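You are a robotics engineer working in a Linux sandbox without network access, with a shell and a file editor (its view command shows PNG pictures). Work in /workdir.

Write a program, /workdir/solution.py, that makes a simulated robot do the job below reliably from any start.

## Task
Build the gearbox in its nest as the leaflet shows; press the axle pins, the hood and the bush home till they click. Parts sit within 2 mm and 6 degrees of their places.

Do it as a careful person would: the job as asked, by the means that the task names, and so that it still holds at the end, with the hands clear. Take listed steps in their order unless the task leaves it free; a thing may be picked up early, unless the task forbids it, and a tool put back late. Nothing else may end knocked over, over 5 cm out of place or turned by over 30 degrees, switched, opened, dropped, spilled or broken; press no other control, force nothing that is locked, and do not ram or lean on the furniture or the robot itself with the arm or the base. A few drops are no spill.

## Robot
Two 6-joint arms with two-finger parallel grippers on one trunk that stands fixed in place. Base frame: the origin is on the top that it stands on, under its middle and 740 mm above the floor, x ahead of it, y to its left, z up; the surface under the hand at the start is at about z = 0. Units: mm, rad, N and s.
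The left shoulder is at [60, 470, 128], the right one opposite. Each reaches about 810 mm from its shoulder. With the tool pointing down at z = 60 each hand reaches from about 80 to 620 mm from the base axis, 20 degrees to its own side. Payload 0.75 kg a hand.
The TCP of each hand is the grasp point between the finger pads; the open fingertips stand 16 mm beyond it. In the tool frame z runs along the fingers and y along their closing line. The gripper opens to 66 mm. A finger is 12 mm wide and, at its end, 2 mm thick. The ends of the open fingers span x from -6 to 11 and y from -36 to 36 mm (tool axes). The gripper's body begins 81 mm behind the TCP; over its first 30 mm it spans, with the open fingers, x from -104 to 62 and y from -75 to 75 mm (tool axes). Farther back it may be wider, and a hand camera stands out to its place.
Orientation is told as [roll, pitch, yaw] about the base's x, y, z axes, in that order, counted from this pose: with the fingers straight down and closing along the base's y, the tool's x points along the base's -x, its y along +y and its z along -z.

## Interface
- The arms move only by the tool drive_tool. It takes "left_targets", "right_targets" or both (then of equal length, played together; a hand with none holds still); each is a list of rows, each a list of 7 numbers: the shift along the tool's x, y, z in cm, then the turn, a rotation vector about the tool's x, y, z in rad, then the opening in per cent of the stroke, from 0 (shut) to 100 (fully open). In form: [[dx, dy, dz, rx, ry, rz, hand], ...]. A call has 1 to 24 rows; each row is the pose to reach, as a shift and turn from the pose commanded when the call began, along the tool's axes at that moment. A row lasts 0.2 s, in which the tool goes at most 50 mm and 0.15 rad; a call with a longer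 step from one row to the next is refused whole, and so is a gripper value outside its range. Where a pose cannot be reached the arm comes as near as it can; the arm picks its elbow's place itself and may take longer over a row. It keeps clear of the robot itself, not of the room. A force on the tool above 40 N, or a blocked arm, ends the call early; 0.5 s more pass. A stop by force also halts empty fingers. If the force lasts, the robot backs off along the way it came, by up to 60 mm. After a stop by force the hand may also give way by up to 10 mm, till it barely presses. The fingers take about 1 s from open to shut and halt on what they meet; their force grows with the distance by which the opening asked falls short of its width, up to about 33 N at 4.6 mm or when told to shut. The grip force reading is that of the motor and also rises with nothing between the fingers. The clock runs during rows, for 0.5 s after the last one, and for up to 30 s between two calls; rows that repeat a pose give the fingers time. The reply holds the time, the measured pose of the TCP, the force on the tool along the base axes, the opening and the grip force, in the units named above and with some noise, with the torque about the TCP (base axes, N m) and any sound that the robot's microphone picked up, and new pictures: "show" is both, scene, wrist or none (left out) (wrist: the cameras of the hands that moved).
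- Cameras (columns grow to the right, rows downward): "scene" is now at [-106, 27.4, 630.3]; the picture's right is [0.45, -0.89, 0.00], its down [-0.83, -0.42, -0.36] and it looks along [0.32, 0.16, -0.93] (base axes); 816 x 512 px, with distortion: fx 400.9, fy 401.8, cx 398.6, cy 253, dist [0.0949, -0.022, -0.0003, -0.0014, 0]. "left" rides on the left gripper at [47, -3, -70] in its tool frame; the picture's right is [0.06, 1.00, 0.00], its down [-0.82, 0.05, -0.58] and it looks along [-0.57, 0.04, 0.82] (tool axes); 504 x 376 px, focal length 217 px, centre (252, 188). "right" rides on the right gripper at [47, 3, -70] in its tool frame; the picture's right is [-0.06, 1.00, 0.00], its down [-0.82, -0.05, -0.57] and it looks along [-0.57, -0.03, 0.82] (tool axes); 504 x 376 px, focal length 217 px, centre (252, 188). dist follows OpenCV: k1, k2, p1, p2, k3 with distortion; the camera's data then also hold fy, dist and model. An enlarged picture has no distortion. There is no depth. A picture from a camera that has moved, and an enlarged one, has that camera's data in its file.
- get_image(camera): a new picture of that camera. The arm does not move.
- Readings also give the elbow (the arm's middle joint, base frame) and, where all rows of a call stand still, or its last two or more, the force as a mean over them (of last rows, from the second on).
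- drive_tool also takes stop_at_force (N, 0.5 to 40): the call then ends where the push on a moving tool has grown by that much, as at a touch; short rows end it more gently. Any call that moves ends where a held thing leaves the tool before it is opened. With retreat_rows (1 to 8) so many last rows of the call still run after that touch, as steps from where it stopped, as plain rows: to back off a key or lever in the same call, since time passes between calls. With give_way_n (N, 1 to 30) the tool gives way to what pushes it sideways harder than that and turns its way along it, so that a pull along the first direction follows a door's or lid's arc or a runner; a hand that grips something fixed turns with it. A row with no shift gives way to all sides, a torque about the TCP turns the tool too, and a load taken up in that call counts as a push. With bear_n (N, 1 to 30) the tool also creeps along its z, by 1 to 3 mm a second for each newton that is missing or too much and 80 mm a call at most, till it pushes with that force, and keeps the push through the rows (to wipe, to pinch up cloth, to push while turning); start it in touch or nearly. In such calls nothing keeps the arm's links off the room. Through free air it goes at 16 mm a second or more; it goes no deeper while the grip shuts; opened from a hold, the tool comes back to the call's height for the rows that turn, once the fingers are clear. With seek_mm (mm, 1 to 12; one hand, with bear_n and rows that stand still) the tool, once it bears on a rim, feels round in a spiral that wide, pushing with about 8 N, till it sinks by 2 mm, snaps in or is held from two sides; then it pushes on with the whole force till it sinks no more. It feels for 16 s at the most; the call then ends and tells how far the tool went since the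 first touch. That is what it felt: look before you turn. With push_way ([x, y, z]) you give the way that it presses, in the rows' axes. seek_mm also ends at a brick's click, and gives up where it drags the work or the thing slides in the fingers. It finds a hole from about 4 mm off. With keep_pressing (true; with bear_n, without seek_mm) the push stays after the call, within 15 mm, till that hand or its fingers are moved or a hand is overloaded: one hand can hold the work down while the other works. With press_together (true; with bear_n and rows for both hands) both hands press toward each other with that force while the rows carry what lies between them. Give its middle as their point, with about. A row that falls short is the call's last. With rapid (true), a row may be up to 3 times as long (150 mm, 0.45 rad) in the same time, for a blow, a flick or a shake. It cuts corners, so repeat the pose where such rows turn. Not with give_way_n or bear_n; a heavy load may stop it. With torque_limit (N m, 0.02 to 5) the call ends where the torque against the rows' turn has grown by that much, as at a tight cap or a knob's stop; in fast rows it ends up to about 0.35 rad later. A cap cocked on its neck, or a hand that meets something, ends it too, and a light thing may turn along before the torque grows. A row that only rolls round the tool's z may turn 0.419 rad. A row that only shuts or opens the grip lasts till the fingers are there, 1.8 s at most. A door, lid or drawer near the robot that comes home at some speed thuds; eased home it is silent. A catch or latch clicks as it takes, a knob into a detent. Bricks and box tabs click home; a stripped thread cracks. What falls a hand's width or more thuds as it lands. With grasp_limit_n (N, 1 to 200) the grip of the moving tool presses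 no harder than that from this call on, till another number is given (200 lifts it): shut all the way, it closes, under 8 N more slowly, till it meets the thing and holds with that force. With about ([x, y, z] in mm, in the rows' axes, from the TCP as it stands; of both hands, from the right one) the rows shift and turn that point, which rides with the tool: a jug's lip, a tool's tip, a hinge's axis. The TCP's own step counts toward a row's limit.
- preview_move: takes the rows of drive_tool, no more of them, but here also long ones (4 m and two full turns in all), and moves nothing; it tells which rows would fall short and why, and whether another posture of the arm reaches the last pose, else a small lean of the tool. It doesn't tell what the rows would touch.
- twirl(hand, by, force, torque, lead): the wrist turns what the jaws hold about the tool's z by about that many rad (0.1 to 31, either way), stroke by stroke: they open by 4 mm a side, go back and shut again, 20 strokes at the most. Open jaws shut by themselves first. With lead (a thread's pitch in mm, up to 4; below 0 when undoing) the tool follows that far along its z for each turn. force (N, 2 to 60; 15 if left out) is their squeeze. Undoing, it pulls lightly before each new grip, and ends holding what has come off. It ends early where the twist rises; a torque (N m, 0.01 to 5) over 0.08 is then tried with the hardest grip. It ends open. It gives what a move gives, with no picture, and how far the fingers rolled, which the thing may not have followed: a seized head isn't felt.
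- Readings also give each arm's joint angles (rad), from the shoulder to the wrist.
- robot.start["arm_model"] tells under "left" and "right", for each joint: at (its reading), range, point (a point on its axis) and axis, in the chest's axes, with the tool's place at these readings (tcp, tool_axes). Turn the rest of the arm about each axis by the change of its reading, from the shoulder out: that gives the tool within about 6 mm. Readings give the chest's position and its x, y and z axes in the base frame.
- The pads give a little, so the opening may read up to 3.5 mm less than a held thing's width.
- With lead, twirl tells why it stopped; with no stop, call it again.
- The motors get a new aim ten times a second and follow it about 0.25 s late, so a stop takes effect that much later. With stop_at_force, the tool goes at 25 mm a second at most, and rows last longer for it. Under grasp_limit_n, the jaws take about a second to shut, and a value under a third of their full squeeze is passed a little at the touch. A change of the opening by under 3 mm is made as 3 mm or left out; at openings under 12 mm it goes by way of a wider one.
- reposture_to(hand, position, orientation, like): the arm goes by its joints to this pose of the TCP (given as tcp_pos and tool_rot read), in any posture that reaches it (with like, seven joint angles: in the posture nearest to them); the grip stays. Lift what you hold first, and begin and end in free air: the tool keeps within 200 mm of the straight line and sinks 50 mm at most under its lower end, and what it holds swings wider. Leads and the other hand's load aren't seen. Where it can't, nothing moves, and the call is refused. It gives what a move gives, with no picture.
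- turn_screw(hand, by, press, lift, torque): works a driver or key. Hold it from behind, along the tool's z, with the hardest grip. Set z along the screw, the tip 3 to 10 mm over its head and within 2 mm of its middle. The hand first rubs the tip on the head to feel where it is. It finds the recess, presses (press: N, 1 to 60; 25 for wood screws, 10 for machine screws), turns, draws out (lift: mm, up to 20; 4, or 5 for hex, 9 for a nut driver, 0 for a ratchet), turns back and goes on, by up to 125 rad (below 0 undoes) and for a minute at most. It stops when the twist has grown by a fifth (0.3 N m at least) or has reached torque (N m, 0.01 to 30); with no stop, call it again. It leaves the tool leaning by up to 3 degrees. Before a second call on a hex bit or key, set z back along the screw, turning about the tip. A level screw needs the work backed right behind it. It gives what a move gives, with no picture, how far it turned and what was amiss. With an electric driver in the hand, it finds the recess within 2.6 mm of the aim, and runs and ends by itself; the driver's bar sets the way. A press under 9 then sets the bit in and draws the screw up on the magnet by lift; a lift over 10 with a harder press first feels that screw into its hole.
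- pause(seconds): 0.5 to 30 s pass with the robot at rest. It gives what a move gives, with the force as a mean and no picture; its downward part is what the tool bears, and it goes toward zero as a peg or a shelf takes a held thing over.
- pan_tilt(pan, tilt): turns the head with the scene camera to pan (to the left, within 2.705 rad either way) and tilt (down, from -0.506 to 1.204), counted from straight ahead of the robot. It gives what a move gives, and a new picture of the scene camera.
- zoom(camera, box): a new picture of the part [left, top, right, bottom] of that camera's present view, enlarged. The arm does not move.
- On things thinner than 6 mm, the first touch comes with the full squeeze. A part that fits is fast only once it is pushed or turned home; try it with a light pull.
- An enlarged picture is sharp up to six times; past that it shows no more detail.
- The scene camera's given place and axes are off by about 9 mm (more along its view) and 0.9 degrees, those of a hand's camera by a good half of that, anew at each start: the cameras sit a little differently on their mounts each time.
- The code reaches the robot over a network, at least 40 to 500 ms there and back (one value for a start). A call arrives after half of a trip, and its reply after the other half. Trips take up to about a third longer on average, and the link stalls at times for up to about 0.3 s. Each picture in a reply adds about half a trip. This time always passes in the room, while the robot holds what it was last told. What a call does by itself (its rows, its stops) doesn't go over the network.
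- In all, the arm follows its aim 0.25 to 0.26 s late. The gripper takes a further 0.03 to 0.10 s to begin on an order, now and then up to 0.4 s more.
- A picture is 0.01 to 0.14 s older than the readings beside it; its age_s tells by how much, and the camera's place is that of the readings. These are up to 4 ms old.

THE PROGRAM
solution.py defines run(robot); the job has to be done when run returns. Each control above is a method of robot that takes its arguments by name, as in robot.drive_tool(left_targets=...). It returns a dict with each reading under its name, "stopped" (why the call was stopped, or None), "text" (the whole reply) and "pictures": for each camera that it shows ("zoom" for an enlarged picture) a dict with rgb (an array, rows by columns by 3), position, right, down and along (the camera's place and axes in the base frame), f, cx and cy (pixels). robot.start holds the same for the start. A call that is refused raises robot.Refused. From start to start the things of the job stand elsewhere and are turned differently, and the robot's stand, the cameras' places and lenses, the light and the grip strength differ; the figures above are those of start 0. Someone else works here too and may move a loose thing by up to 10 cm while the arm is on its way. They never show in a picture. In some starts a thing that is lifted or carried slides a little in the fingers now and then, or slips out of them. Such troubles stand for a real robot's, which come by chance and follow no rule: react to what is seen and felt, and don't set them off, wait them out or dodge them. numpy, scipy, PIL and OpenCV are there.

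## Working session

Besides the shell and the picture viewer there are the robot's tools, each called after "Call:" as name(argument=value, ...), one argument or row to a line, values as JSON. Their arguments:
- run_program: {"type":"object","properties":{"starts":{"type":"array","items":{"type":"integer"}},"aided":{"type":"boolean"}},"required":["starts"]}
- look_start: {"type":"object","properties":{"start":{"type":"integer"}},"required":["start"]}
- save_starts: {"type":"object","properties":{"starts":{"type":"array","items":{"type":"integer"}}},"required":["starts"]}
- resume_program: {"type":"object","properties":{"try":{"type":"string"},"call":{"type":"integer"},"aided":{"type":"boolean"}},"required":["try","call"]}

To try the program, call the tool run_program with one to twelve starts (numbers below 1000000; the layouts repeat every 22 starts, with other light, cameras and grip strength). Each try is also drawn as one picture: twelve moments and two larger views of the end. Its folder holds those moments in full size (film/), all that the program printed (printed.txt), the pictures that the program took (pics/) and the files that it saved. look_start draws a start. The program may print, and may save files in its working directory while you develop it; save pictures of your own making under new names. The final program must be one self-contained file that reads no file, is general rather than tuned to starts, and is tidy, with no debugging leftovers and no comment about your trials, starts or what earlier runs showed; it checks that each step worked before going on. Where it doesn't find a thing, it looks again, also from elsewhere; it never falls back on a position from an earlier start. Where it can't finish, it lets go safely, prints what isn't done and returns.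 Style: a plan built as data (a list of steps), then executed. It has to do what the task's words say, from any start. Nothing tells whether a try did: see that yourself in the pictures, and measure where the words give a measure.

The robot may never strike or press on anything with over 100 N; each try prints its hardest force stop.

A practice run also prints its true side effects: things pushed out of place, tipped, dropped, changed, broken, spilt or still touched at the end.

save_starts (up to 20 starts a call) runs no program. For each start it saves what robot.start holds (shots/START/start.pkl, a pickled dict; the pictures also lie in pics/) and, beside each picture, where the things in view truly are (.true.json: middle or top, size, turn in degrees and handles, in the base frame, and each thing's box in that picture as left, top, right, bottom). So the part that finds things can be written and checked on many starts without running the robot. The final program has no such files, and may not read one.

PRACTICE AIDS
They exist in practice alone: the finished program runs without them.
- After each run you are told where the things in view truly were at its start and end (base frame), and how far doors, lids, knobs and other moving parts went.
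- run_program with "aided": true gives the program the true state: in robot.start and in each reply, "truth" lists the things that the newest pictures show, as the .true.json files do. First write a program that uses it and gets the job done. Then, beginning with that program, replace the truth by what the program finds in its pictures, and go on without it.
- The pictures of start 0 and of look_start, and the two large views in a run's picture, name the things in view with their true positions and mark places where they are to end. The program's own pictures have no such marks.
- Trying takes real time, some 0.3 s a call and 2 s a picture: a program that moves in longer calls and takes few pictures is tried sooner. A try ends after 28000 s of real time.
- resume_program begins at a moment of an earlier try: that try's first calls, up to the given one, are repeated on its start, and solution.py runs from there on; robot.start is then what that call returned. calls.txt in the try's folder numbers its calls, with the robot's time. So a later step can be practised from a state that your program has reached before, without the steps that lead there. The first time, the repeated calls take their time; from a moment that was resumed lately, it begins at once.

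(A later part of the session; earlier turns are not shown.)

```bash
cd /workdir && wc -l src/*.py && cat build && cat src/i_job.py
```

```text
   288 src/a_geom.py
   183 src/b_fit.py
   138 src/c_models.py
   232 src/c_search.py
   293 src/d_arm.py
   103 src/e_hand.py
    66 src/e_head.py
    72 src/f_parts.py
   103 src/g_room.py
   162 src/h_grasp.py
   643 src/i_job.py
  2283 total
#!/bin/bash
cd /workdir; cat src/*.py "$@" > solution.py; python3 -m py_compile solution.py


# ---------------------------------------------------------------- knowing where things are

PANS = [(0.55, -0.55), (1.15, -1.15), (0.0, 1.75, -1.75)]
SURVEY = [(0, 0, 95, 0, 0), (10, 30, 62, 0, 0), (40, 20, 65, 0.9, 0), (0, 0, 75, -1.1, 0), (0, -20, 62, 0.2, -0.4)]
SLOTS = (-35, 0, 35)
PLAIN, SURE, LIKELY = 0.48, 0.33, 0.26


def believed(fit, name):
    if fit.score < LIKELY:
        raise Setback("the %s is nowhere to be seen" % name)
    return fit.pose


class Bench:
    """The hands and what is known of the things around them."""

    def __init__(self, robot):
        self.robot, self.ear = robot, Ear()
        self.hands = [Hand(robot, "left", self.ear), Hand(robot, "right", self.ear)]
        self.head, self.room, self.parts = Head(robot), Room(), make_parts()
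        self.planner = Planner(robot, self.hands, self.room)
        self.nest = self.housing = self.rack = self.bare = None
        self.slots = list(SLOTS)
        self.views = []

    def travel(self, hand, goal):
        """Up, over and down to a pose, with the other hand out of the way."""
        if goal is not hand.home:
            self.park([other for other in self.hands if other is not hand])
        load = hand.burden()
        start, above = cruising(hand.grip, load), cruising(goal, load)
        way = steps(hand.grip, start, 14) + self.room.route(hand, start, above, hand.opening, load) + steps(above, goal, 14)
        self.views = []
        if not hand.follow(hand.angles_along(way)):
            raise Setback("the %s hand was stopped on its way" % hand.side)

    def park(self, hands=None):
        for hand in self.hands if hands is None else hands:
            if norm(gap(hand.grip, hand.home)[:3]) > 40:
                self.travel(hand, hand.home)

    def search(self, shape, symmetry, rest):
        """The best fit of an upright thing as the head sees it; the head turns further till it is sure."""
        self.park()
        places, fits = table_places(search_step(shape), rest), []
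        for pans in PANS:
            self.views += [self.head.overview(pan) for pan in pans if pan not in [view.pan for view in self.views]]
            fits += [identify(shape, symmetry, view, places) for view in self.views if view.pan in pans]
            note("  search", round(shape.radius), np.array([f.score for f in fits]), best_of(fits).pose[:3, 3], np.degrees(yaw_of(best_of(fits).pose)), np.degrees(tilt_of(best_of(fits).pose)))  #dev
            if best_of(fits).score > SURE:
                break
        return best_of(fits)

    def things(self, part):
        """The shapes and poses of the known things other than the part."""
        things = [(NEST, self.nest)] + [(other.shape, other.pose) for other in self.parts.values() if other is not part]
        return [(shape, where) for shape, where in things + [(self.racked(), self.rack)] * (not part.pin) if where is not None]

    def inspect(self, part, place):
        """The best fit of a part that may lie any way up near a place, as a hand sees it."""
        self.park()
        vantage, fits = self.planner.vantage(place), []
        if vantage is not None:
            hand, shape = vantage.hand, part.shape
            hand.jaws = STROKE
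            self.travel(hand, vantage.pick)
            view = discount(hand.look(), self.things(part))
            for patch in patches(shape, part.symmetry, view, np.r_[place[:2], 12] + lattice(np.eye(3)[:2], (45, 45), (shape.radius / 4,) * 2), 3):
                if best_of(fits).score < PLAIN:
                    views = [view, discount(hand.look(patch, 2 * shape.radius + 30), self.things(part))]
                    fits.append(spot_fallen(shape, part.symmetry, patch, views))
                    note("  inspect", part.name, patch, fits[-1].score, carry(fits[-1].pose, shape.middle), "tilt", np.degrees(tilt_of(fits[-1].pose)), "pic", views[-1].n); mark("inspect", views, [(part.name, fits[-1].pose)])  #dev
        return best_of(fits)

    def track_down(self, part):
        """A part's best fit: upright on the top or, where it is not so or may have fallen, any way up."""
        fell, part.fell = part.fell, None
        fit = Fit(np.eye(4)) if fell is None or part.long else self.inspect(part, fell)
        if fit.score > PLAIN:
            return fit
        upright = self.search(part.shape, part.symmetry, part.rest)
        if part.long or fell is None and upright.score > SURE:
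            return upright
        places = [upright.pose[:3, 3]] * int(upright.score > LIKELY)
        for view in self.views[:2]:
            view = view if fell is None else changes(view, self.head.first[view.pan])
            places += patches(part.shape, part.symmetry, view, table_places(part.shape.radius / 4, 10), 3)
        for k, place in enumerate(places):
            if fit.score < PLAIN and all(norm(place[:2] - other[:2]) > 25 for other in places[:k]):
                fit = best_of([fit, self.inspect(part, place)])
        return fit if fit.score > LIKELY else upright

    def survey(self):
        """Finds the nest, and by it learns how the joints and the head's camera err."""
        guess = self.nest = levelled(believed(self.search(NEST, 1, 0.0), "nest"))
        guess[2, 3], views = 0.0, self.views[:2]
        seen = [best_of(spot(NEST, [guess], view, 20, spread(20, 20, 10, 0.02, 0.02, 0.1))) for view in views]
        for view, fit in zip(views, seen):
            self.head.align(view, fit.pose, guess)
        self.room.leaflet = find_leaflet(views).pose
        for hand in self.hands:
            hand.sightings = []
            for x, y, z, yaw, pitch in SURVEY:
                grip = pitched(downward(guess[:3, 3] + [x, y * hand.sign, z], -hand.sign * (math.pi / 2 + yaw)), pitch)
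                while self.room.clearance([grip], hand.opening)[0] < 25 and grip[0, 3] < 300:
                    grip[0, 3] += 5
                self.travel(hand, grip)
                self.sight_nest(hand, guess)
            if len(hand.sightings) < 3:
                raise Setback("the %s hand's camera does not find the nest" % hand.side)
        for view, fit in zip(views, seen):
            self.head.align(view, fit.pose, self.nest)
        note("  nest", self.nest[:3, 3], np.degrees(yaw_of(self.nest)), [np.round(h.offsets * 1e3) for h in self.hands])  #dev
        note("  res", np.abs([gap(h.chain.forward(q + h.offsets)[0] @ s, self.nest) * DEG for h in self.hands for q, s in h.sightings]).max(0))  #dev
        self.room.leaflet = find_leaflet(views).pose
        self.head.covers.append((LEAFLET, self.room.leaflet))
        self.housing, self.bare = raised(self.nest, NEST_FLOOR), bare_places(views)
        self.park()
        self.views = views

    def sight_nest(self, hand, guess):
        views, first = [hand.look()], not hand.sightings
        heights, yaws, reach, tilt = ((-12, 0, 12), np.arange(-2, 3) * 0.04, 35, 0.08) if first else ((0,), (0,), 15, 0.04)
        starts = [self.nest @ flat_pose(0, 0, z, yaw) for z in heights for yaw in yaws]
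        prior = spread(20, 20, 8, tilt, tilt, 0.1)
        fit = best_of(spot(NEST, starts, views[0], reach, prior))
        if fit.score > 0.3:
            views.append(hand.look(carry(fit.pose, NEST.middle), 110))
            fit = refine(NEST, fit.pose, views, prior, 1.5)
            hand.sightings.append((views[-1].q, inv(views[-1].grip) @ fit.pose))
            note("  nest", fit.score, fit.count, gap(fit.pose, self.nest) * DEG, "pic", views[-1].n); mark("nest", views, [("nest", fit.pose)])  #dev
            self.nest = calibrate(self.hands, guess)

    def find(self, part):
        if not part.pin:
            part.pose = believed(self.track_down(part), part.name)
        elif not self.slots:
            raise Setback("no pin is left in the rack")
        else:
            self.rack = believed(self.search(RACK, 2, 5.0), "rack of pins") if self.rack is None else self.rack
            part.pose = self.rack @ pose((self.slots[0], 0, 0))

    def find_parts(self):
        for part in self.parts.values():
            if part.pose is None and not part.pin:
                self.find(part)

    def clutter(self, part):
        return cKDTree(np.vstack([carry(where, shape.cloud()) for shape, where in self.things(part)]))

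    def racked(self):
        shape = Shape().add(RACK, np.eye(4))
        for x in self.slots:
            shape.add(PIN, pose((x, 0, 0)))
        return shape.done()

    def assembly(self, nest, but=None):
        """What is built so far, in the housing's frame."""
        shape = Shape().add(NEST, pose(-NEST_FLOOR * UP)) if nest else Shape()
        for part in self.parts.values():
            if part.seated and part is not but:
                shape.add(part.shape, part.seat)
        return shape.done()

    def sight_assembly(self, views, others=()):
        """The housing's pose as a hand's camera now has it."""
        fit = refine_about(self.assembly(True), self.housing, views, spread(1.2, 1.2, 0.5, 0.004, 0.004, 0.01), 2.2, others)
        if self.parts["housing"].seated and not any(shape.radius > 50 for shape, _ in others):
            others = [*others, (NEST, raised(fit.pose, -NEST_FLOOR))]
            fit = refine_about(self.assembly(False), fit.pose, views, spread(0.5, 0.5, 0.15, 0.002, 0.002, 0.006), 0.9, others)
        note("  asm", fit.score, fit.count, gap(fit.pose, self.housing) * DEG)  #dev
        return fit.pose if fit.score > 0.25 else self.housing

    def sight_part(self, hand, part):
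        """Finds a loose part, and any close beside it, from above."""
        view = hand.look()
        if part.pin:
            return self.sight_pin(hand, part, view)
        fits = spot_loose(part.shape, part.symmetry, part.pose, view, 20)[:3]
        views = [view, hand.look(carry(fits[0].pose, part.shape.middle), part.span)] if fits else []
        prior = spread(5, 5, 4, 0.08, 0.08, 0.2)
        fit = best_of(refine_round(part.shape, part.symmetry, fit.pose, views, prior, 2) for fit in fits)
        if fits and tilt_of(fit.pose) < 0.05:
            fit = refine(part.shape, fit.pose, views, spread(5, 5, 4, 0.012, 0.012, 0.2), 1.5, anchor=levelled(fit.pose))
        note("  sight", part.name, np.array([f.score for f in fits]), fit.score, judged(part.shape, fit, view).score, fit.pose[:3, 3], np.degrees(tilt_of(fit.pose)), gap(fit.pose, part.pose) * DEG, "pic", view.n); mark("sight", views, [(part.name, fit.pose)])  #dev
        if judged(part.shape, fit, view).score < LIKELY:
            part.pose, part.fell = None, part.pose[:3, 3]
            raise Setback("the %s is not where it was" % part.name)
        part.pose = fit.pose
        for other in self.parts.values():
            if other is not part and not other.seated and not other.pin and other.pose is not None:
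                if norm(gap(other.pose, part.pose)[:2]) < other.shape.radius + part.shape.radius + 20:
                    fit = best_of(spot_loose(other.shape, other.symmetry, other.pose, view, 12))
                    other.pose = fit.pose if fit.score > 0.45 and fit.count > 50 else other.pose

    def sight_pin(self, hand, part, view):
        starts = [self.rack @ flat_pose(0, 0, z, yaw) for z in (-5, 0, 5) for yaw in np.arange(-2, 3) * 0.05]
        prior = spread(20, 20, 5, 0.006, 0.006, 0.2)
        fit = best_of(judged(RACK, fit, view) for fit in spot(RACK, [levelled(start) for start in starts], view, 20, prior))
        if fit.score < LIKELY:
            self.rack = part.pose = None
            raise Setback("the rack of pins is not where it was")
        views = [view, hand.look(carry(fit.pose, (self.slots[0], 0, 10)), 70)]
        self.rack = best_of(refine(self.racked(), raised(levelled(fit.pose), z), views, prior, 1.5) for z in (-2, 0, 2)).pose
        pin = refine(PIN, self.rack @ pose((self.slots[0], 0, 0)), views[1:], spread(0.2, 0.2, 0.3, 0.03, 0.03, 1e-4), 1.5, [(RACK, self.rack)])
        note("  sight rack", fit.score, "pin", pin.score, self.rack[:3, 3], gap(pin.pose, part.pose) * DEG, "pic", view.n); mark("rack", views, [("rack", self.rack), ("pin 1", pin.pose)])  #dev
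        part.pose = self.rack @ pose((self.slots[0], 0, 0))
        if pin.score < 0.3:
            self.slots.append(self.slots.pop(0))
            part.pose = None
            raise Setback("no pin stands in that hole of the rack")

    def sight_again(self, hand, part):
        """Corrects a loose part's pose from close by."""
        shape, where = (self.racked(), self.rack) if part.pin else (part.shape, part.pose)
        views = hand.looks(carry(part.pose, part.shape.middle), 50 if part.pin else part.span)
        prior = spread(3, 3, *((1.2, 0.015, 0.015) if tilt_of(where) < 0.1 else (3, 0.05, 0.05)), 0.05)
        fit = refine(shape, where, views, prior, 3)
        if fit.score < 0.55 and not part.pin:
            starts = [where @ flat_pose(0, 0, 0, yaw) for yaw in phases(part.symmetry, 3)]
            fit = best_of([fit] + [refine_round(shape, part.symmetry, other.pose, views, prior) for other in spot(shape, starts, views[1], 12, prior)])
        note("  again", fit.score, gap(fit.pose, where) * DEG, "pic", views[-1].n); mark("again", views, [("rack" if part.pin else part.name, fit.pose)])  #dev
        if fit.score < 0.3:
            part.pose, part.fell = None, part.pose[:3, 3]
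            raise Setback("the %s has moved" % part.name)
        part.pose = fit.pose @ inv(where) @ part.pose
        self.rack = fit.pose if part.pin else self.rack

    def sight_load(self, hand, first=False):
        """Finds how the part sits in the fingers, where it may have slid or swung; returns the pictures."""
        part = hand.load
        views = hand.looks(carry(hand.grip @ hand.held, part.shape.middle * [1, 1, 0]), max(45, part.span - 7))
        grip = views[-1].grip
        if part.pin:
            prior = in_axes(grip, *np.array([0.6, 0.25, 0.25, 0.01, 0.02, 1e-4]) * (1 if first else 0.3))
            pitches, shifts, margin = np.arange(-6, 7) * 0.035, np.arange(-1.5, 6.1, 0.25)[:, None] * -UP, 0.12
        else:
            prior = in_axes(grip, 1.5, 0.4, 0.8, 0.015, 0.06, 0.1 if part.gear else 0.015 if part.symmetry else 1e-4)
            pitches, shifts, margin = np.linspace(-1, 1, 5) * min(0.2, 5 / part.shape.radius), lattice(grip[:3, [0, 2]].T, (7, 7), (0.4, 0.4)), 0.06
        fit = refine_round(part.shape, part.symmetry * first, grip @ hand.held, views, prior)
        swung = [grip @ pose(-4 * UP, turn((0, pitch, 0))) @ pose(4 * UP) @ hand.held for pitch in pitches]
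        slack, least = max(2, 0.5 * views[-1].f / norm(grip[:3, 3] - views[-1].frame[:3, 3])), fit.score + margin
        for start in sweep(part.shape, [t @ flat_pose(0, 0, 0, yaw) for t in swung for yaw in phases(part.symmetry, 3)], shifts, views[-1], slack):
< truncated lines 262-370 >
    def free_poses(self, part):
        return [flat_pose(*self.free_place(part), yaw_of(self.housing) + side * math.pi / 2) for side in (1, -1)]

    def set_aside(self, part):
        """Puts a part down on the bare top."""
        self.park()
        clutter = self.clutter(part)
        options = [(self.planner.choose(part, clutter, place), place) for place in self.free_poses(part)]
        hand = self.take(part, min(options, key=lambda option: np.inf if option[0] is None else option[0].cost)[1])
        self.put_down(hand, hand.grasp.seat @ inv(hand.grasp.hold))

    def put_down(self, hand, place):
        self.travel(hand, raised(place, 14) @ inv(hand.held))
        if hand.grasp.upright:
            self.sight_load(hand, True)
        hand.settle(raised(place, 5) @ inv(hand.held), (4, 2.5, 0.03, 0.1))
        hand.sink(gap(hand.grip @ hand.held, place)[2] + 3)
        self.release(hand)

    def stand_up(self, part):
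        """Finds a part, and turns it over on the bare top for as long as it has fallen too far to be taken as usual."""
        for _ in range(4):
            if part.pose is None:
                self.find(part)
            self.park()
            tilt, clutter = tilt_of(part.pose), self.clutter(part)
            if tilt < 0.2 or tilt < STEEP and self.planner.choose(part, clutter, self.free_poses(part)[0]) is not None:
                return
            grasp = self.planner.upending(part, clutter, self.free_place(part))
            if grasp is None:
                part.pose, part.fell = None, part.pose[:3, 3]
                raise Setback("no hand can take the %s as it lies" % part.name)
            note("UPEND", part.name, grasp.hand.side, grasp.cost, "width", grasp.width, "leans", np.degrees(np.arcsin([(part.pose @ grasp.pick)[2, 0], grasp.seat[2, 0]])), "tilts", np.degrees([tilt, tilt_of(grasp.seat @ inv(grasp.hold))]), grasp.hold[:3, 3])  #dev
            self.put_down(self.grab(part, grasp), grasp.seat @ inv(grasp.hold))
            part.pose, part.fell = None, grasp.seat[:3, 3]
        raise Setback("the %s does not stand up" % part.name)

    def clear_nest(self):
        """Takes away what lies in the nest, or where the hands will work beside it."""
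        self.find_parts()
        for part in self.parts.values():
            for move in (self.stand_up, self.set_aside):
                if part.pose is not None and not part.seated:
                    points = np.abs(carry(inv(self.housing) @ part.pose, part.shape.cloud()))
                    if ((points[:, 0] < 78) & (points[:, 1] < 44)).any():
                        note("ASIDE", part.name)  #dev
                        move(part)

    def fit(self, name):
        """Brings a part to its seat and sees that it is home, and that all before it still are."""
        part, hand = self.parts[name], None
        if not part.placed:
            hand = self.bring(part)
        self.confirm(part, hand)
        self.secure(part)

    def bring(self, part):
        """Takes a part from where it lies to its seat; returns the hand that did."""
        hand = next((hand for hand in self.hands if hand.load is part), None)
        if hand is None:
            self.stand_up(part)
            clutter, seat = self.clutter(part), self.housing @ part.seat
            direct, free = (self.planner.choose(part, clutter, goal) for goal in (seat, None))
            if free is not None and not part.pin and (direct is None or direct.cost > free.cost + 15):
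                note("ASIDE", part.name, direct and direct.cost, free.cost)  #dev
                self.set_aside(part)
            hand = self.take(part, seat)
        clicks = self.ear.clicks
        part.felt = self.insert(hand, part, facing(hand.grasp.seat))
        part.clicked = part.click and self.ear.clicks > clicks
        if part.click:
            self.push(hand, part, self.housing @ part.seat @ inv(hand.held))
        self.release(hand)
        part.placed, part.clicked = True, part.click and self.ear.clicks > clicks
        return hand

    def confirm(self, part, hand=None):
        """Looks at a part in its seat, and presses it down where it has not clicked or stands proud."""
        for attempt in range(3):
            if part.seated or part.clicked:
                break
            hand = hand or self.hover(part, 0.0, 30).hand
            height = self.sight_seat(hand, part)
            if height is None:
                part.placed, part.pose, part.fell = False, None, (self.housing @ part.seat)[:3, 3]
                raise Setback("the %s is not in its seat" % part.name)
            if height < 0.7 and attempt == 2 if part.click else min(height, (height + part.felt) / 2) < 2.0:
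                break
            if attempt == 2:
                part.placed, part.pose = part.pin, raised(self.housing @ part.seat, height)
                raise Setback("the %s does not go home" % part.name)
            hand = self.press_on(part, max(height, 0.0))
        part.pose, part.seated = self.housing @ part.seat, True

    def secure(self, last):
        """Presses parts home again for as long as fewer catches are heard to hold than have clicked."""
        clicked = [part for part in self.parts.values() if part.clicked]
        suspects = [part for part in clicked if not (part.pin and self.parts["hood"].seated)]
        suspects.sort(key=lambda part: (part.name != last.on, part is not last))
        for part in suspects:
            room = min([7.0] + [24 - 2.5 + FLOOR - gear.seat[2, 3] - gear.shape.high[2] for gear in self.parts.values() if gear.on == part.name and gear.seated])
            for pinched in (room, 0) if part.pin and room > 2.5 else (0,):
                if self.ear.clicks - self.ear.pops < len(clicked):
                    note("SECURE", part.name, pinched)  #dev
                    self.press_on(part, 0.0, pinched)
        self.ear.clicks, self.ear.pops = len(clicked), 0

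    def insert(self, hand, part, yaw):
        """Lowers the held part as far as it goes without force, a gear till it can slide; returns its height over the seat."""
        housing, clicks, top = self.housing, self.ear.clicks, max(part.entry, *part.gates, 0)
        within = np.array([1.2, 1.8, 0.022, 0.03 if part.round else 0.012])

        def goal(height, yaw=None):
            if part.symmetry != 1:
                angle = wrap((facing(hand.grip) if yaw is None else yaw) - facing(housing @ part.seat @ inv(hand.held)))
                part.seat = part.seat @ flat_pose(0, 0, 0, angle if part.round else math.pi * round(angle / math.pi))
            return raised(housing @ part.seat, height) @ inv(hand.held)

        def left():
            return gap(hand.grip @ hand.held, housing @ part.seat)[2]

        def level(height):
            return hand.grip[2, 3] - left() + height

        def caught():
            return left() < part.catch or self.ear.clicks > clicks

        def look(views):
            return self.sight_assembly(views, [(part.shape, hand.grip @ hand.held)])

        above = goal(top + 15, yaw)
        above[:2, 3] += unit(above[:2, 3]) * max(0, 9 - self.room.clearance([above], hand.opening, hand.burden())[0])
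        self.travel(hand, above)
        for number, peck in enumerate(PECKS):
            if number == 0 or part.pin:
                housing = look(self.sight_load(hand, not part.pin))
                hand.settle(goal(top), within * [2, 1.5, 1.3, 1.5], hand.held[:3, 3], 11)
            for gate in part.gates * (number == 0):
                hand.settle(goal(gate + 3.5), within, hand.held[:3, 3])
                hand.line(goal(part.entry + 5.5), pace=4)
            hand.settle(goal(part.entry), within, hand.held[:3, 3], 5.5)
            hand.creep(max(left() - part.entry - 3.5, 0.5))
            housing = look(hand.looks((hand.grip @ hand.held)[:3, 3], 45) if part.pin else self.sight_load(hand))
            aside = turn((0, 0, facing(hand.grip)))[:, :2] @ peck
            hand.close_in(nudged(goal(part.entry - 0.5), np.r_[aside, 0, 0, 0]), hand.held[:3, 3])
            note("  hover", gap(hand.grip @ hand.held, housing @ part.seat) * DEG, "entry", part.entry, peck)  #dev
            hand.creep_to(level(part.entry - (4.5 if part.gear else 3.2)), 5.5)
            note("  sunk", gap(hand.grip @ hand.held, housing @ part.seat) * DEG, hand.force)  #dev
            if part.gear and caught():
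                return left()
            if left() < max(part.entry - (1.2 if part.pin else 2.2 if part.round else 1), part.catch):
                hand.creep_to(level(part.catch - 1 if part.gear else -3), 3, plumb=True)
                note("  down", gap(hand.grip @ hand.held, housing @ part.seat) * DEG, hand.force)  #dev
                for radius in (0.8, 1.5)[:1 if part.round else 2]:
                    if not (caught() and (part.click or part.gear or left() < 1.2)) and left() < part.entry - 2.5 * part.pin:
                        hand.wiggle(radius)
                        hand.creep_to(level(-3), 1, plumb=True)
                        note("  wiggled", gap(hand.grip @ hand.held, housing @ part.seat) * DEG, hand.force)  #dev
            if caught():
                return left()
            hand.relax()
            hand.sink(left() - part.entry - (10 if part.pin else 5.5))
        raise Setback("the %s does not enter its seat" % part.name)

    def push(self, hand, part, home, again=False):
        """Presses harder and harder till the part clicks; home is where the grip will then be."""
        clicks, start = self.ear.clicks, hand.grip
        for force in FORCES if part.click else FORCES[:1]:
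            if (part.clicked and not again) or self.ear.clicks > clicks:
                break
            if gap(hand.grip, home)[2] < -3 or norm(gap(hand.grip, start)[:2]) > 3.5:
                break
            if part.pin and hand.fills(part.width) and hand.force[2] > PIN_GRIP:
                break
            hand.press(force)
            note("  press", force, gap(hand.grip, home) * DEG, hand.force)  #dev
        part.clicked |= part.click and self.ear.clicks > clicks

    def hover(self, part, height, above, pinched=0.0):
        """Brings fingertips over the top of a part that stands so high over its seat; returns their grasp."""
        top = part.top(pinched)
        top.pose = raised(self.housing @ part.seat, height)
        self.park()
        grasp = self.planner.choose(top, self.clutter(part))
        if grasp is None:
            raise Setback("no hand can press on the %s" % part.name)
        grasp.hand.jaws = top.opening
        self.travel(grasp.hand, raised(top.pose @ grasp.pick, above + pinched))
        return grasp

    def press_on(self, part, height, pinched=0.0):
        """Pushes a part home with the fingertips on its top, or pinching it so deep; returns the hand that did."""
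        grasp = self.hover(part, height, 12, pinched)
        hand, where, caught = grasp.hand, raised(self.housing @ part.seat, height), self.ear.clicks - self.ear.pops
        views = hand.looks(carry(where, part.shape.middle), part.span)
        home = self.sight_assembly(views, [(part.shape, where)]) @ part.seat @ grasp.pick
        hand.settle(raised(home, height), (1.2, 1.8, 0.04, 0.1), above=6 + pinched)
        hand.creep(3)
        hand.steer(raised(home, height), 0.4)
        hand.creep_to(home[2, 3] + (height + 0.5 if pinched else -3), 4)
        if pinched:
            hand.steer(raised(home, height), 0.3)
            hand.set_jaws(0)
        if self.ear.clicks - self.ear.pops <= caught:
            self.push(hand, part, home, again=True)
        part.clicked |= part.click and self.ear.clicks - self.ear.pops > caught
        hand.relax()
        if pinched:
            hand.set_jaws(part.width + 8)
        hand.rise(30)
        return hand

    def recover(self, giving_up=False):
        """Leaves the hands above the work and empty, but for a pin, which would not stand."""
        for hand in self.hands:
            if hand.load is not None and (giving_up or not hand.load.pin):
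                self.unload(hand)
            if hand.grip[2, 3] < CRUISE - 8:
                hand.rise(CRUISE - hand.grip[2, 3])

    def unload(self, hand):
        """Sets what a hand holds down on the bare top or, failing that, right below."""
        part = hand.load
        part.pose = hand.grip @ hand.held
        try:
            place = min(self.free_poses(part), key=lambda place: abs(twist(hand, place @ inv(hand.held))))
            if not hand.grasp.upright:
                place = downward(place[:3, 3], bearing(hand, place[:3, 3])) @ hand.held
                place = raised(place, -carry(place, part.shape.cloud())[:, 2].min())
            self.put_down(hand, place)
        except (Setback, self.robot.Refused):
            if hand.load is None:
                raise
            hand.creep_to(hand.grip[2, 3] - carry(hand.grip, np.vstack([hand.burden(), BULK]))[:, 2].min(), 4)
            self.release(hand)
        part.pose, part.fell = None, part.pose[:3, 3]

    def withdraw(self):
        self.recover(True)
        self.park()


# ---------------------------------------------------------------- the plan

PLAN = [
    ("find the nest", Job.survey),
    ("find the parts", Job.find_parts),
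    ("clear the nest", Job.clear_nest),
    ("set the housing into the nest", Job.fit, "housing"),
    ("press the first axle pin home", Job.fit, "pin 1"),
    ("press the second axle pin home", Job.fit, "pin 2"),
    ("press the third axle pin home", Job.fit, "pin 3"),
    ("lay the motor into its pocket", Job.fit, "motor"),
    ("set the driver board on its studs", Job.fit, "driver board"),
    ("put the white gear on its pin", Job.fit, "white gear"),
    ("put the yellow gear on its pin", Job.fit, "yellow gear"),
    ("put the red gear on its pin", Job.fit, "red gear"),
    ("put the output gear on its shaft", Job.fit, "output gear"),
    ("press the hood home", Job.fit, "hood"),
    ("press the bush home", Job.fit, "bush"),
    ("take the hands away", Job.withdraw),
]
ATTEMPTS = 7


def carry_out(job, action, arguments):
    """Tries a step till it has worked; returns whether it has."""
    for _ in range(ATTEMPTS):
        try:
            job.recover()
            action(job, *arguments)
            return True
        except (Setback, job.robot.Refused) as setback:
            note("SETBACK", setback)  #dev
            print("Setback:", setback)
    return False


def run(robot):
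    job = Job(robot)
    for number, (title, action, *arguments) in enumerate(PLAN):
        note("==", title, "call", robot.n, "clock", max(hand.reply["clock"] for hand in job.hands))  #dev
        if not carry_out(job, action, arguments):
            carry_out(job, Job.withdraw, ())
            print("Not done:", "; ".join(step[0] for step in PLAN[number:-1]))
            return
    print("The gearbox is built.")
```

```bash
cd /workdir && sed -n 258,373p src/i_job.py
```

```text
        back = max(0.0, 0.5 * offset[2] - norm(offset[:2]))
        grip = nudged(hand.grip, np.r_[back * unit(hand.grip[:2, 0]), 0, 0, 0, 0])
        if part.pin and self.room.clearance([grip], hand.opening)[0] > 8:
            hand.line(grip)
        views = hand.looks(carry(seat, part.shape.middle), part.span)
        housing = self.sight_assembly(views, [(part.shape, seat)])
        slack = 0.6 if part.long else 0.25
        prior = spread(slack, slack, 2, 0.015, 0.015, 0.1 if part.symmetry > 2 else 0.02)
        others, seat = [(self.assembly(True, part), housing)], housing @ part.seat
        fit = best_of(refine_round(part.shape, part.symmetry, raised(seat, z), views, prior, 1.5, others) for z in np.arange(0, min(part.entry + 2, 8), 1.5))
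        miss = gap(fit.pose, seat)
        note("  seat", fit.score, fit.count, miss * DEG, "pic", views[-1].n); mark("seat", views, [(part.name, fit.pose), ("assembly", housing)])  #dev
        if fit.score < (0.5 if part.pin else 0.35) or norm(miss[:2]) > 2:
            return None
        if part.name == "housing":
            shift = np.clip(carry(inv(housing), fit.pose[:3, 3])[:2], -0.4, 0.4)
            self.housing = self.nest @ flat_pose(*shift, NEST_FLOOR, np.clip(miss[5], -0.006, 0.006))
        part.seat = part.seat @ flat_pose(0, 0, 0, miss[5] * (part.symmetry > 2))
        return miss[2] + norm(miss[3:5]) * part.shape.radius * 0.5


def bare_places(views):
    """Places on the top ahead of the robot, each with its distance from anything that is not the bare top."""
    places = lattice(np.eye(3)[:2], (200, 380), (4, 4)) + [220, 0, 0]
    bare = np.min([view.lookup(cv2.blur(agreement(view, TABLE, 0.8, 0.15), (5, 5)), places) for view in views], 0) > 0.35
    ahead = places[bare & (places[:, 0] > 150) & (places[:, 0] < 340) & (np.abs(places[:, 1]) < 280)][::3]
    return ahead, cKDTree(places[~bare]).query(ahead)[0]


# ---------------------------------------------------------------- handling the parts

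FORCES, PIN_GRIP, STEEP = (6, 11, 16, 21), 17, 0.75
PECKS = [(0, 0), (0, 0), (-0.8, 0), (0.8, 0), (0, 0), (0, 0.8), (0, -0.8), (-1.5, 0), (1.5, 0), (0, 0)]


class Job(Bench):
    def take(self, part, seat):
        """Picks a part up so that it can be put at a pose; returns the hand that holds it."""
        self.park()
        grasp = self.plan(part, seat)
        grasp.hand.jaws = grasp.opening
        self.travel(grasp.hand, cruising(part.pose @ grasp.pick))
        self.sight_part(grasp.hand, part)
        return self.grab(part, self.plan(part, seat, [grasp.hand]))

    def grab(self, part, grasp):
        def pick(share):
            return part.pose @ pose(share * grasp.way) @ grasp.pick

        hand = grasp.hand
        hand.jaws = grasp.opening
        self.travel(hand, pick(1))
        self.sight_again(hand, part)
        hand.settle(pick(0.92), (1.5, 2.5, 0.03, 0.03))
        hand.line(pick(0.08), pace=5)
        hand.settle(pick(0), (1.0, 0.9, 0.03, 0.03), tries=4)
        miss = gap(inv(part.pose) @ hand.grip, grasp.pick)
        hand.set_jaws(0)
        note("  shut", hand.opening, grasp.width, miss * DEG)  #dev
        if not hand.fills(grasp.width):
            hand.set_jaws(grasp.opening)
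            hand.line(pick(1), pace=5)
            part.pose, part.fell = None, part.pose[:3, 3]
            raise Setback("the fingers missed the %s" % part.name)
        closing = grasp.hold[:3, 1]
        hand.held = inv(nudged(grasp.hold, np.r_[miss[:3] - closing * (closing @ miss[:3]), closing * (closing @ miss[3:])]))
        hand.load, hand.grasp = part, grasp
        if part.pin:
            self.slots.pop(0)
        hand.line(nudged(hand.grip, np.r_[12 * (part.pose[:3, 2] if tilt_of(part.pose) < 0.3 else UP), 0, 0, 0]), pace=4)
        if part.pin:
            hand.rise(10)
            self.sight_load(hand, True)
        return hand

    def plan(self, part, seat, hands=None):
        grasp = self.planner.choose(part, self.clutter(part), seat, hands)
        if grasp is None:
            raise Setback("no hand can take the %s as it lies" % part.name)
        note("  plan", grasp.hand.side, grasp.cost, "pitch", np.degrees(np.arcsin(np.clip(norm(grasp.hold[:2, 2]), 0, 1))), "shift", grasp.hold[:2, 3], "twist", np.degrees([twist(grasp.hand, part.pose @ grasp.pick), twist(grasp.hand, grasp.seat)]))  #dev
        return grasp

    def release(self, hand):
        part, where = hand.load, hand.grip @ hand.held
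        hand.relax()
        hand.load, part.pose = None, where
        hand.set_jaws(min(STROKE, hand.grasp.width + (8 if part.click or part.long else 4)))
        if not hand.grasp.upright:
            hand.line(hand.grip @ pose(-20 * UP), pace=5)
        hand.rise(min(part.shape.high[2] - part.hold, 12) + 4, pace=5)
        hand.rise(22)

    def free_place(self, part):
        """A place on the bare top from which the part is easily brought to its seat."""
        places, room = self.bare
        room = np.minimum(room, self.clutter(part).query(places)[0])
        cost = np.linalg.norm(places[:, :2] - (220, 0.15 * part.pose[1, 3]), axis=1) + 20 * np.maximum(part.shape.radius + 30 - room, 0)
        return places[np.argmin(cost)]

    def free_poses(self, part):
        return [flat_pose(*self.free_place(part), yaw_of(self.housing) + side * math.pi / 2) for side in (1, -1)]

    def set_aside(self, part):
        """Puts a part down on the bare top."""
        self.park()
        clutter = self.clutter(part)
        options = [(self.planner.choose(part, clutter, place), place) for place in self.free_poses(part)]
        hand = self.take(part, min(options, key=lambda option: np.inf if option[0] is None else option[0].cost)[1])
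        self.put_down(hand, hand.grasp.seat @ inv(hand.grasp.hold))

    def put_down(self, hand, place):
        self.travel(hand, raised(place, 14) @ inv(hand.held))
        if hand.grasp.upright:
            self.sight_load(hand, True)
        hand.settle(raised(place, 5) @ inv(hand.held), (4, 2.5, 0.03, 0.1))
        hand.sink(gap(hand.grip @ hand.held, place)[2] + 3)
```

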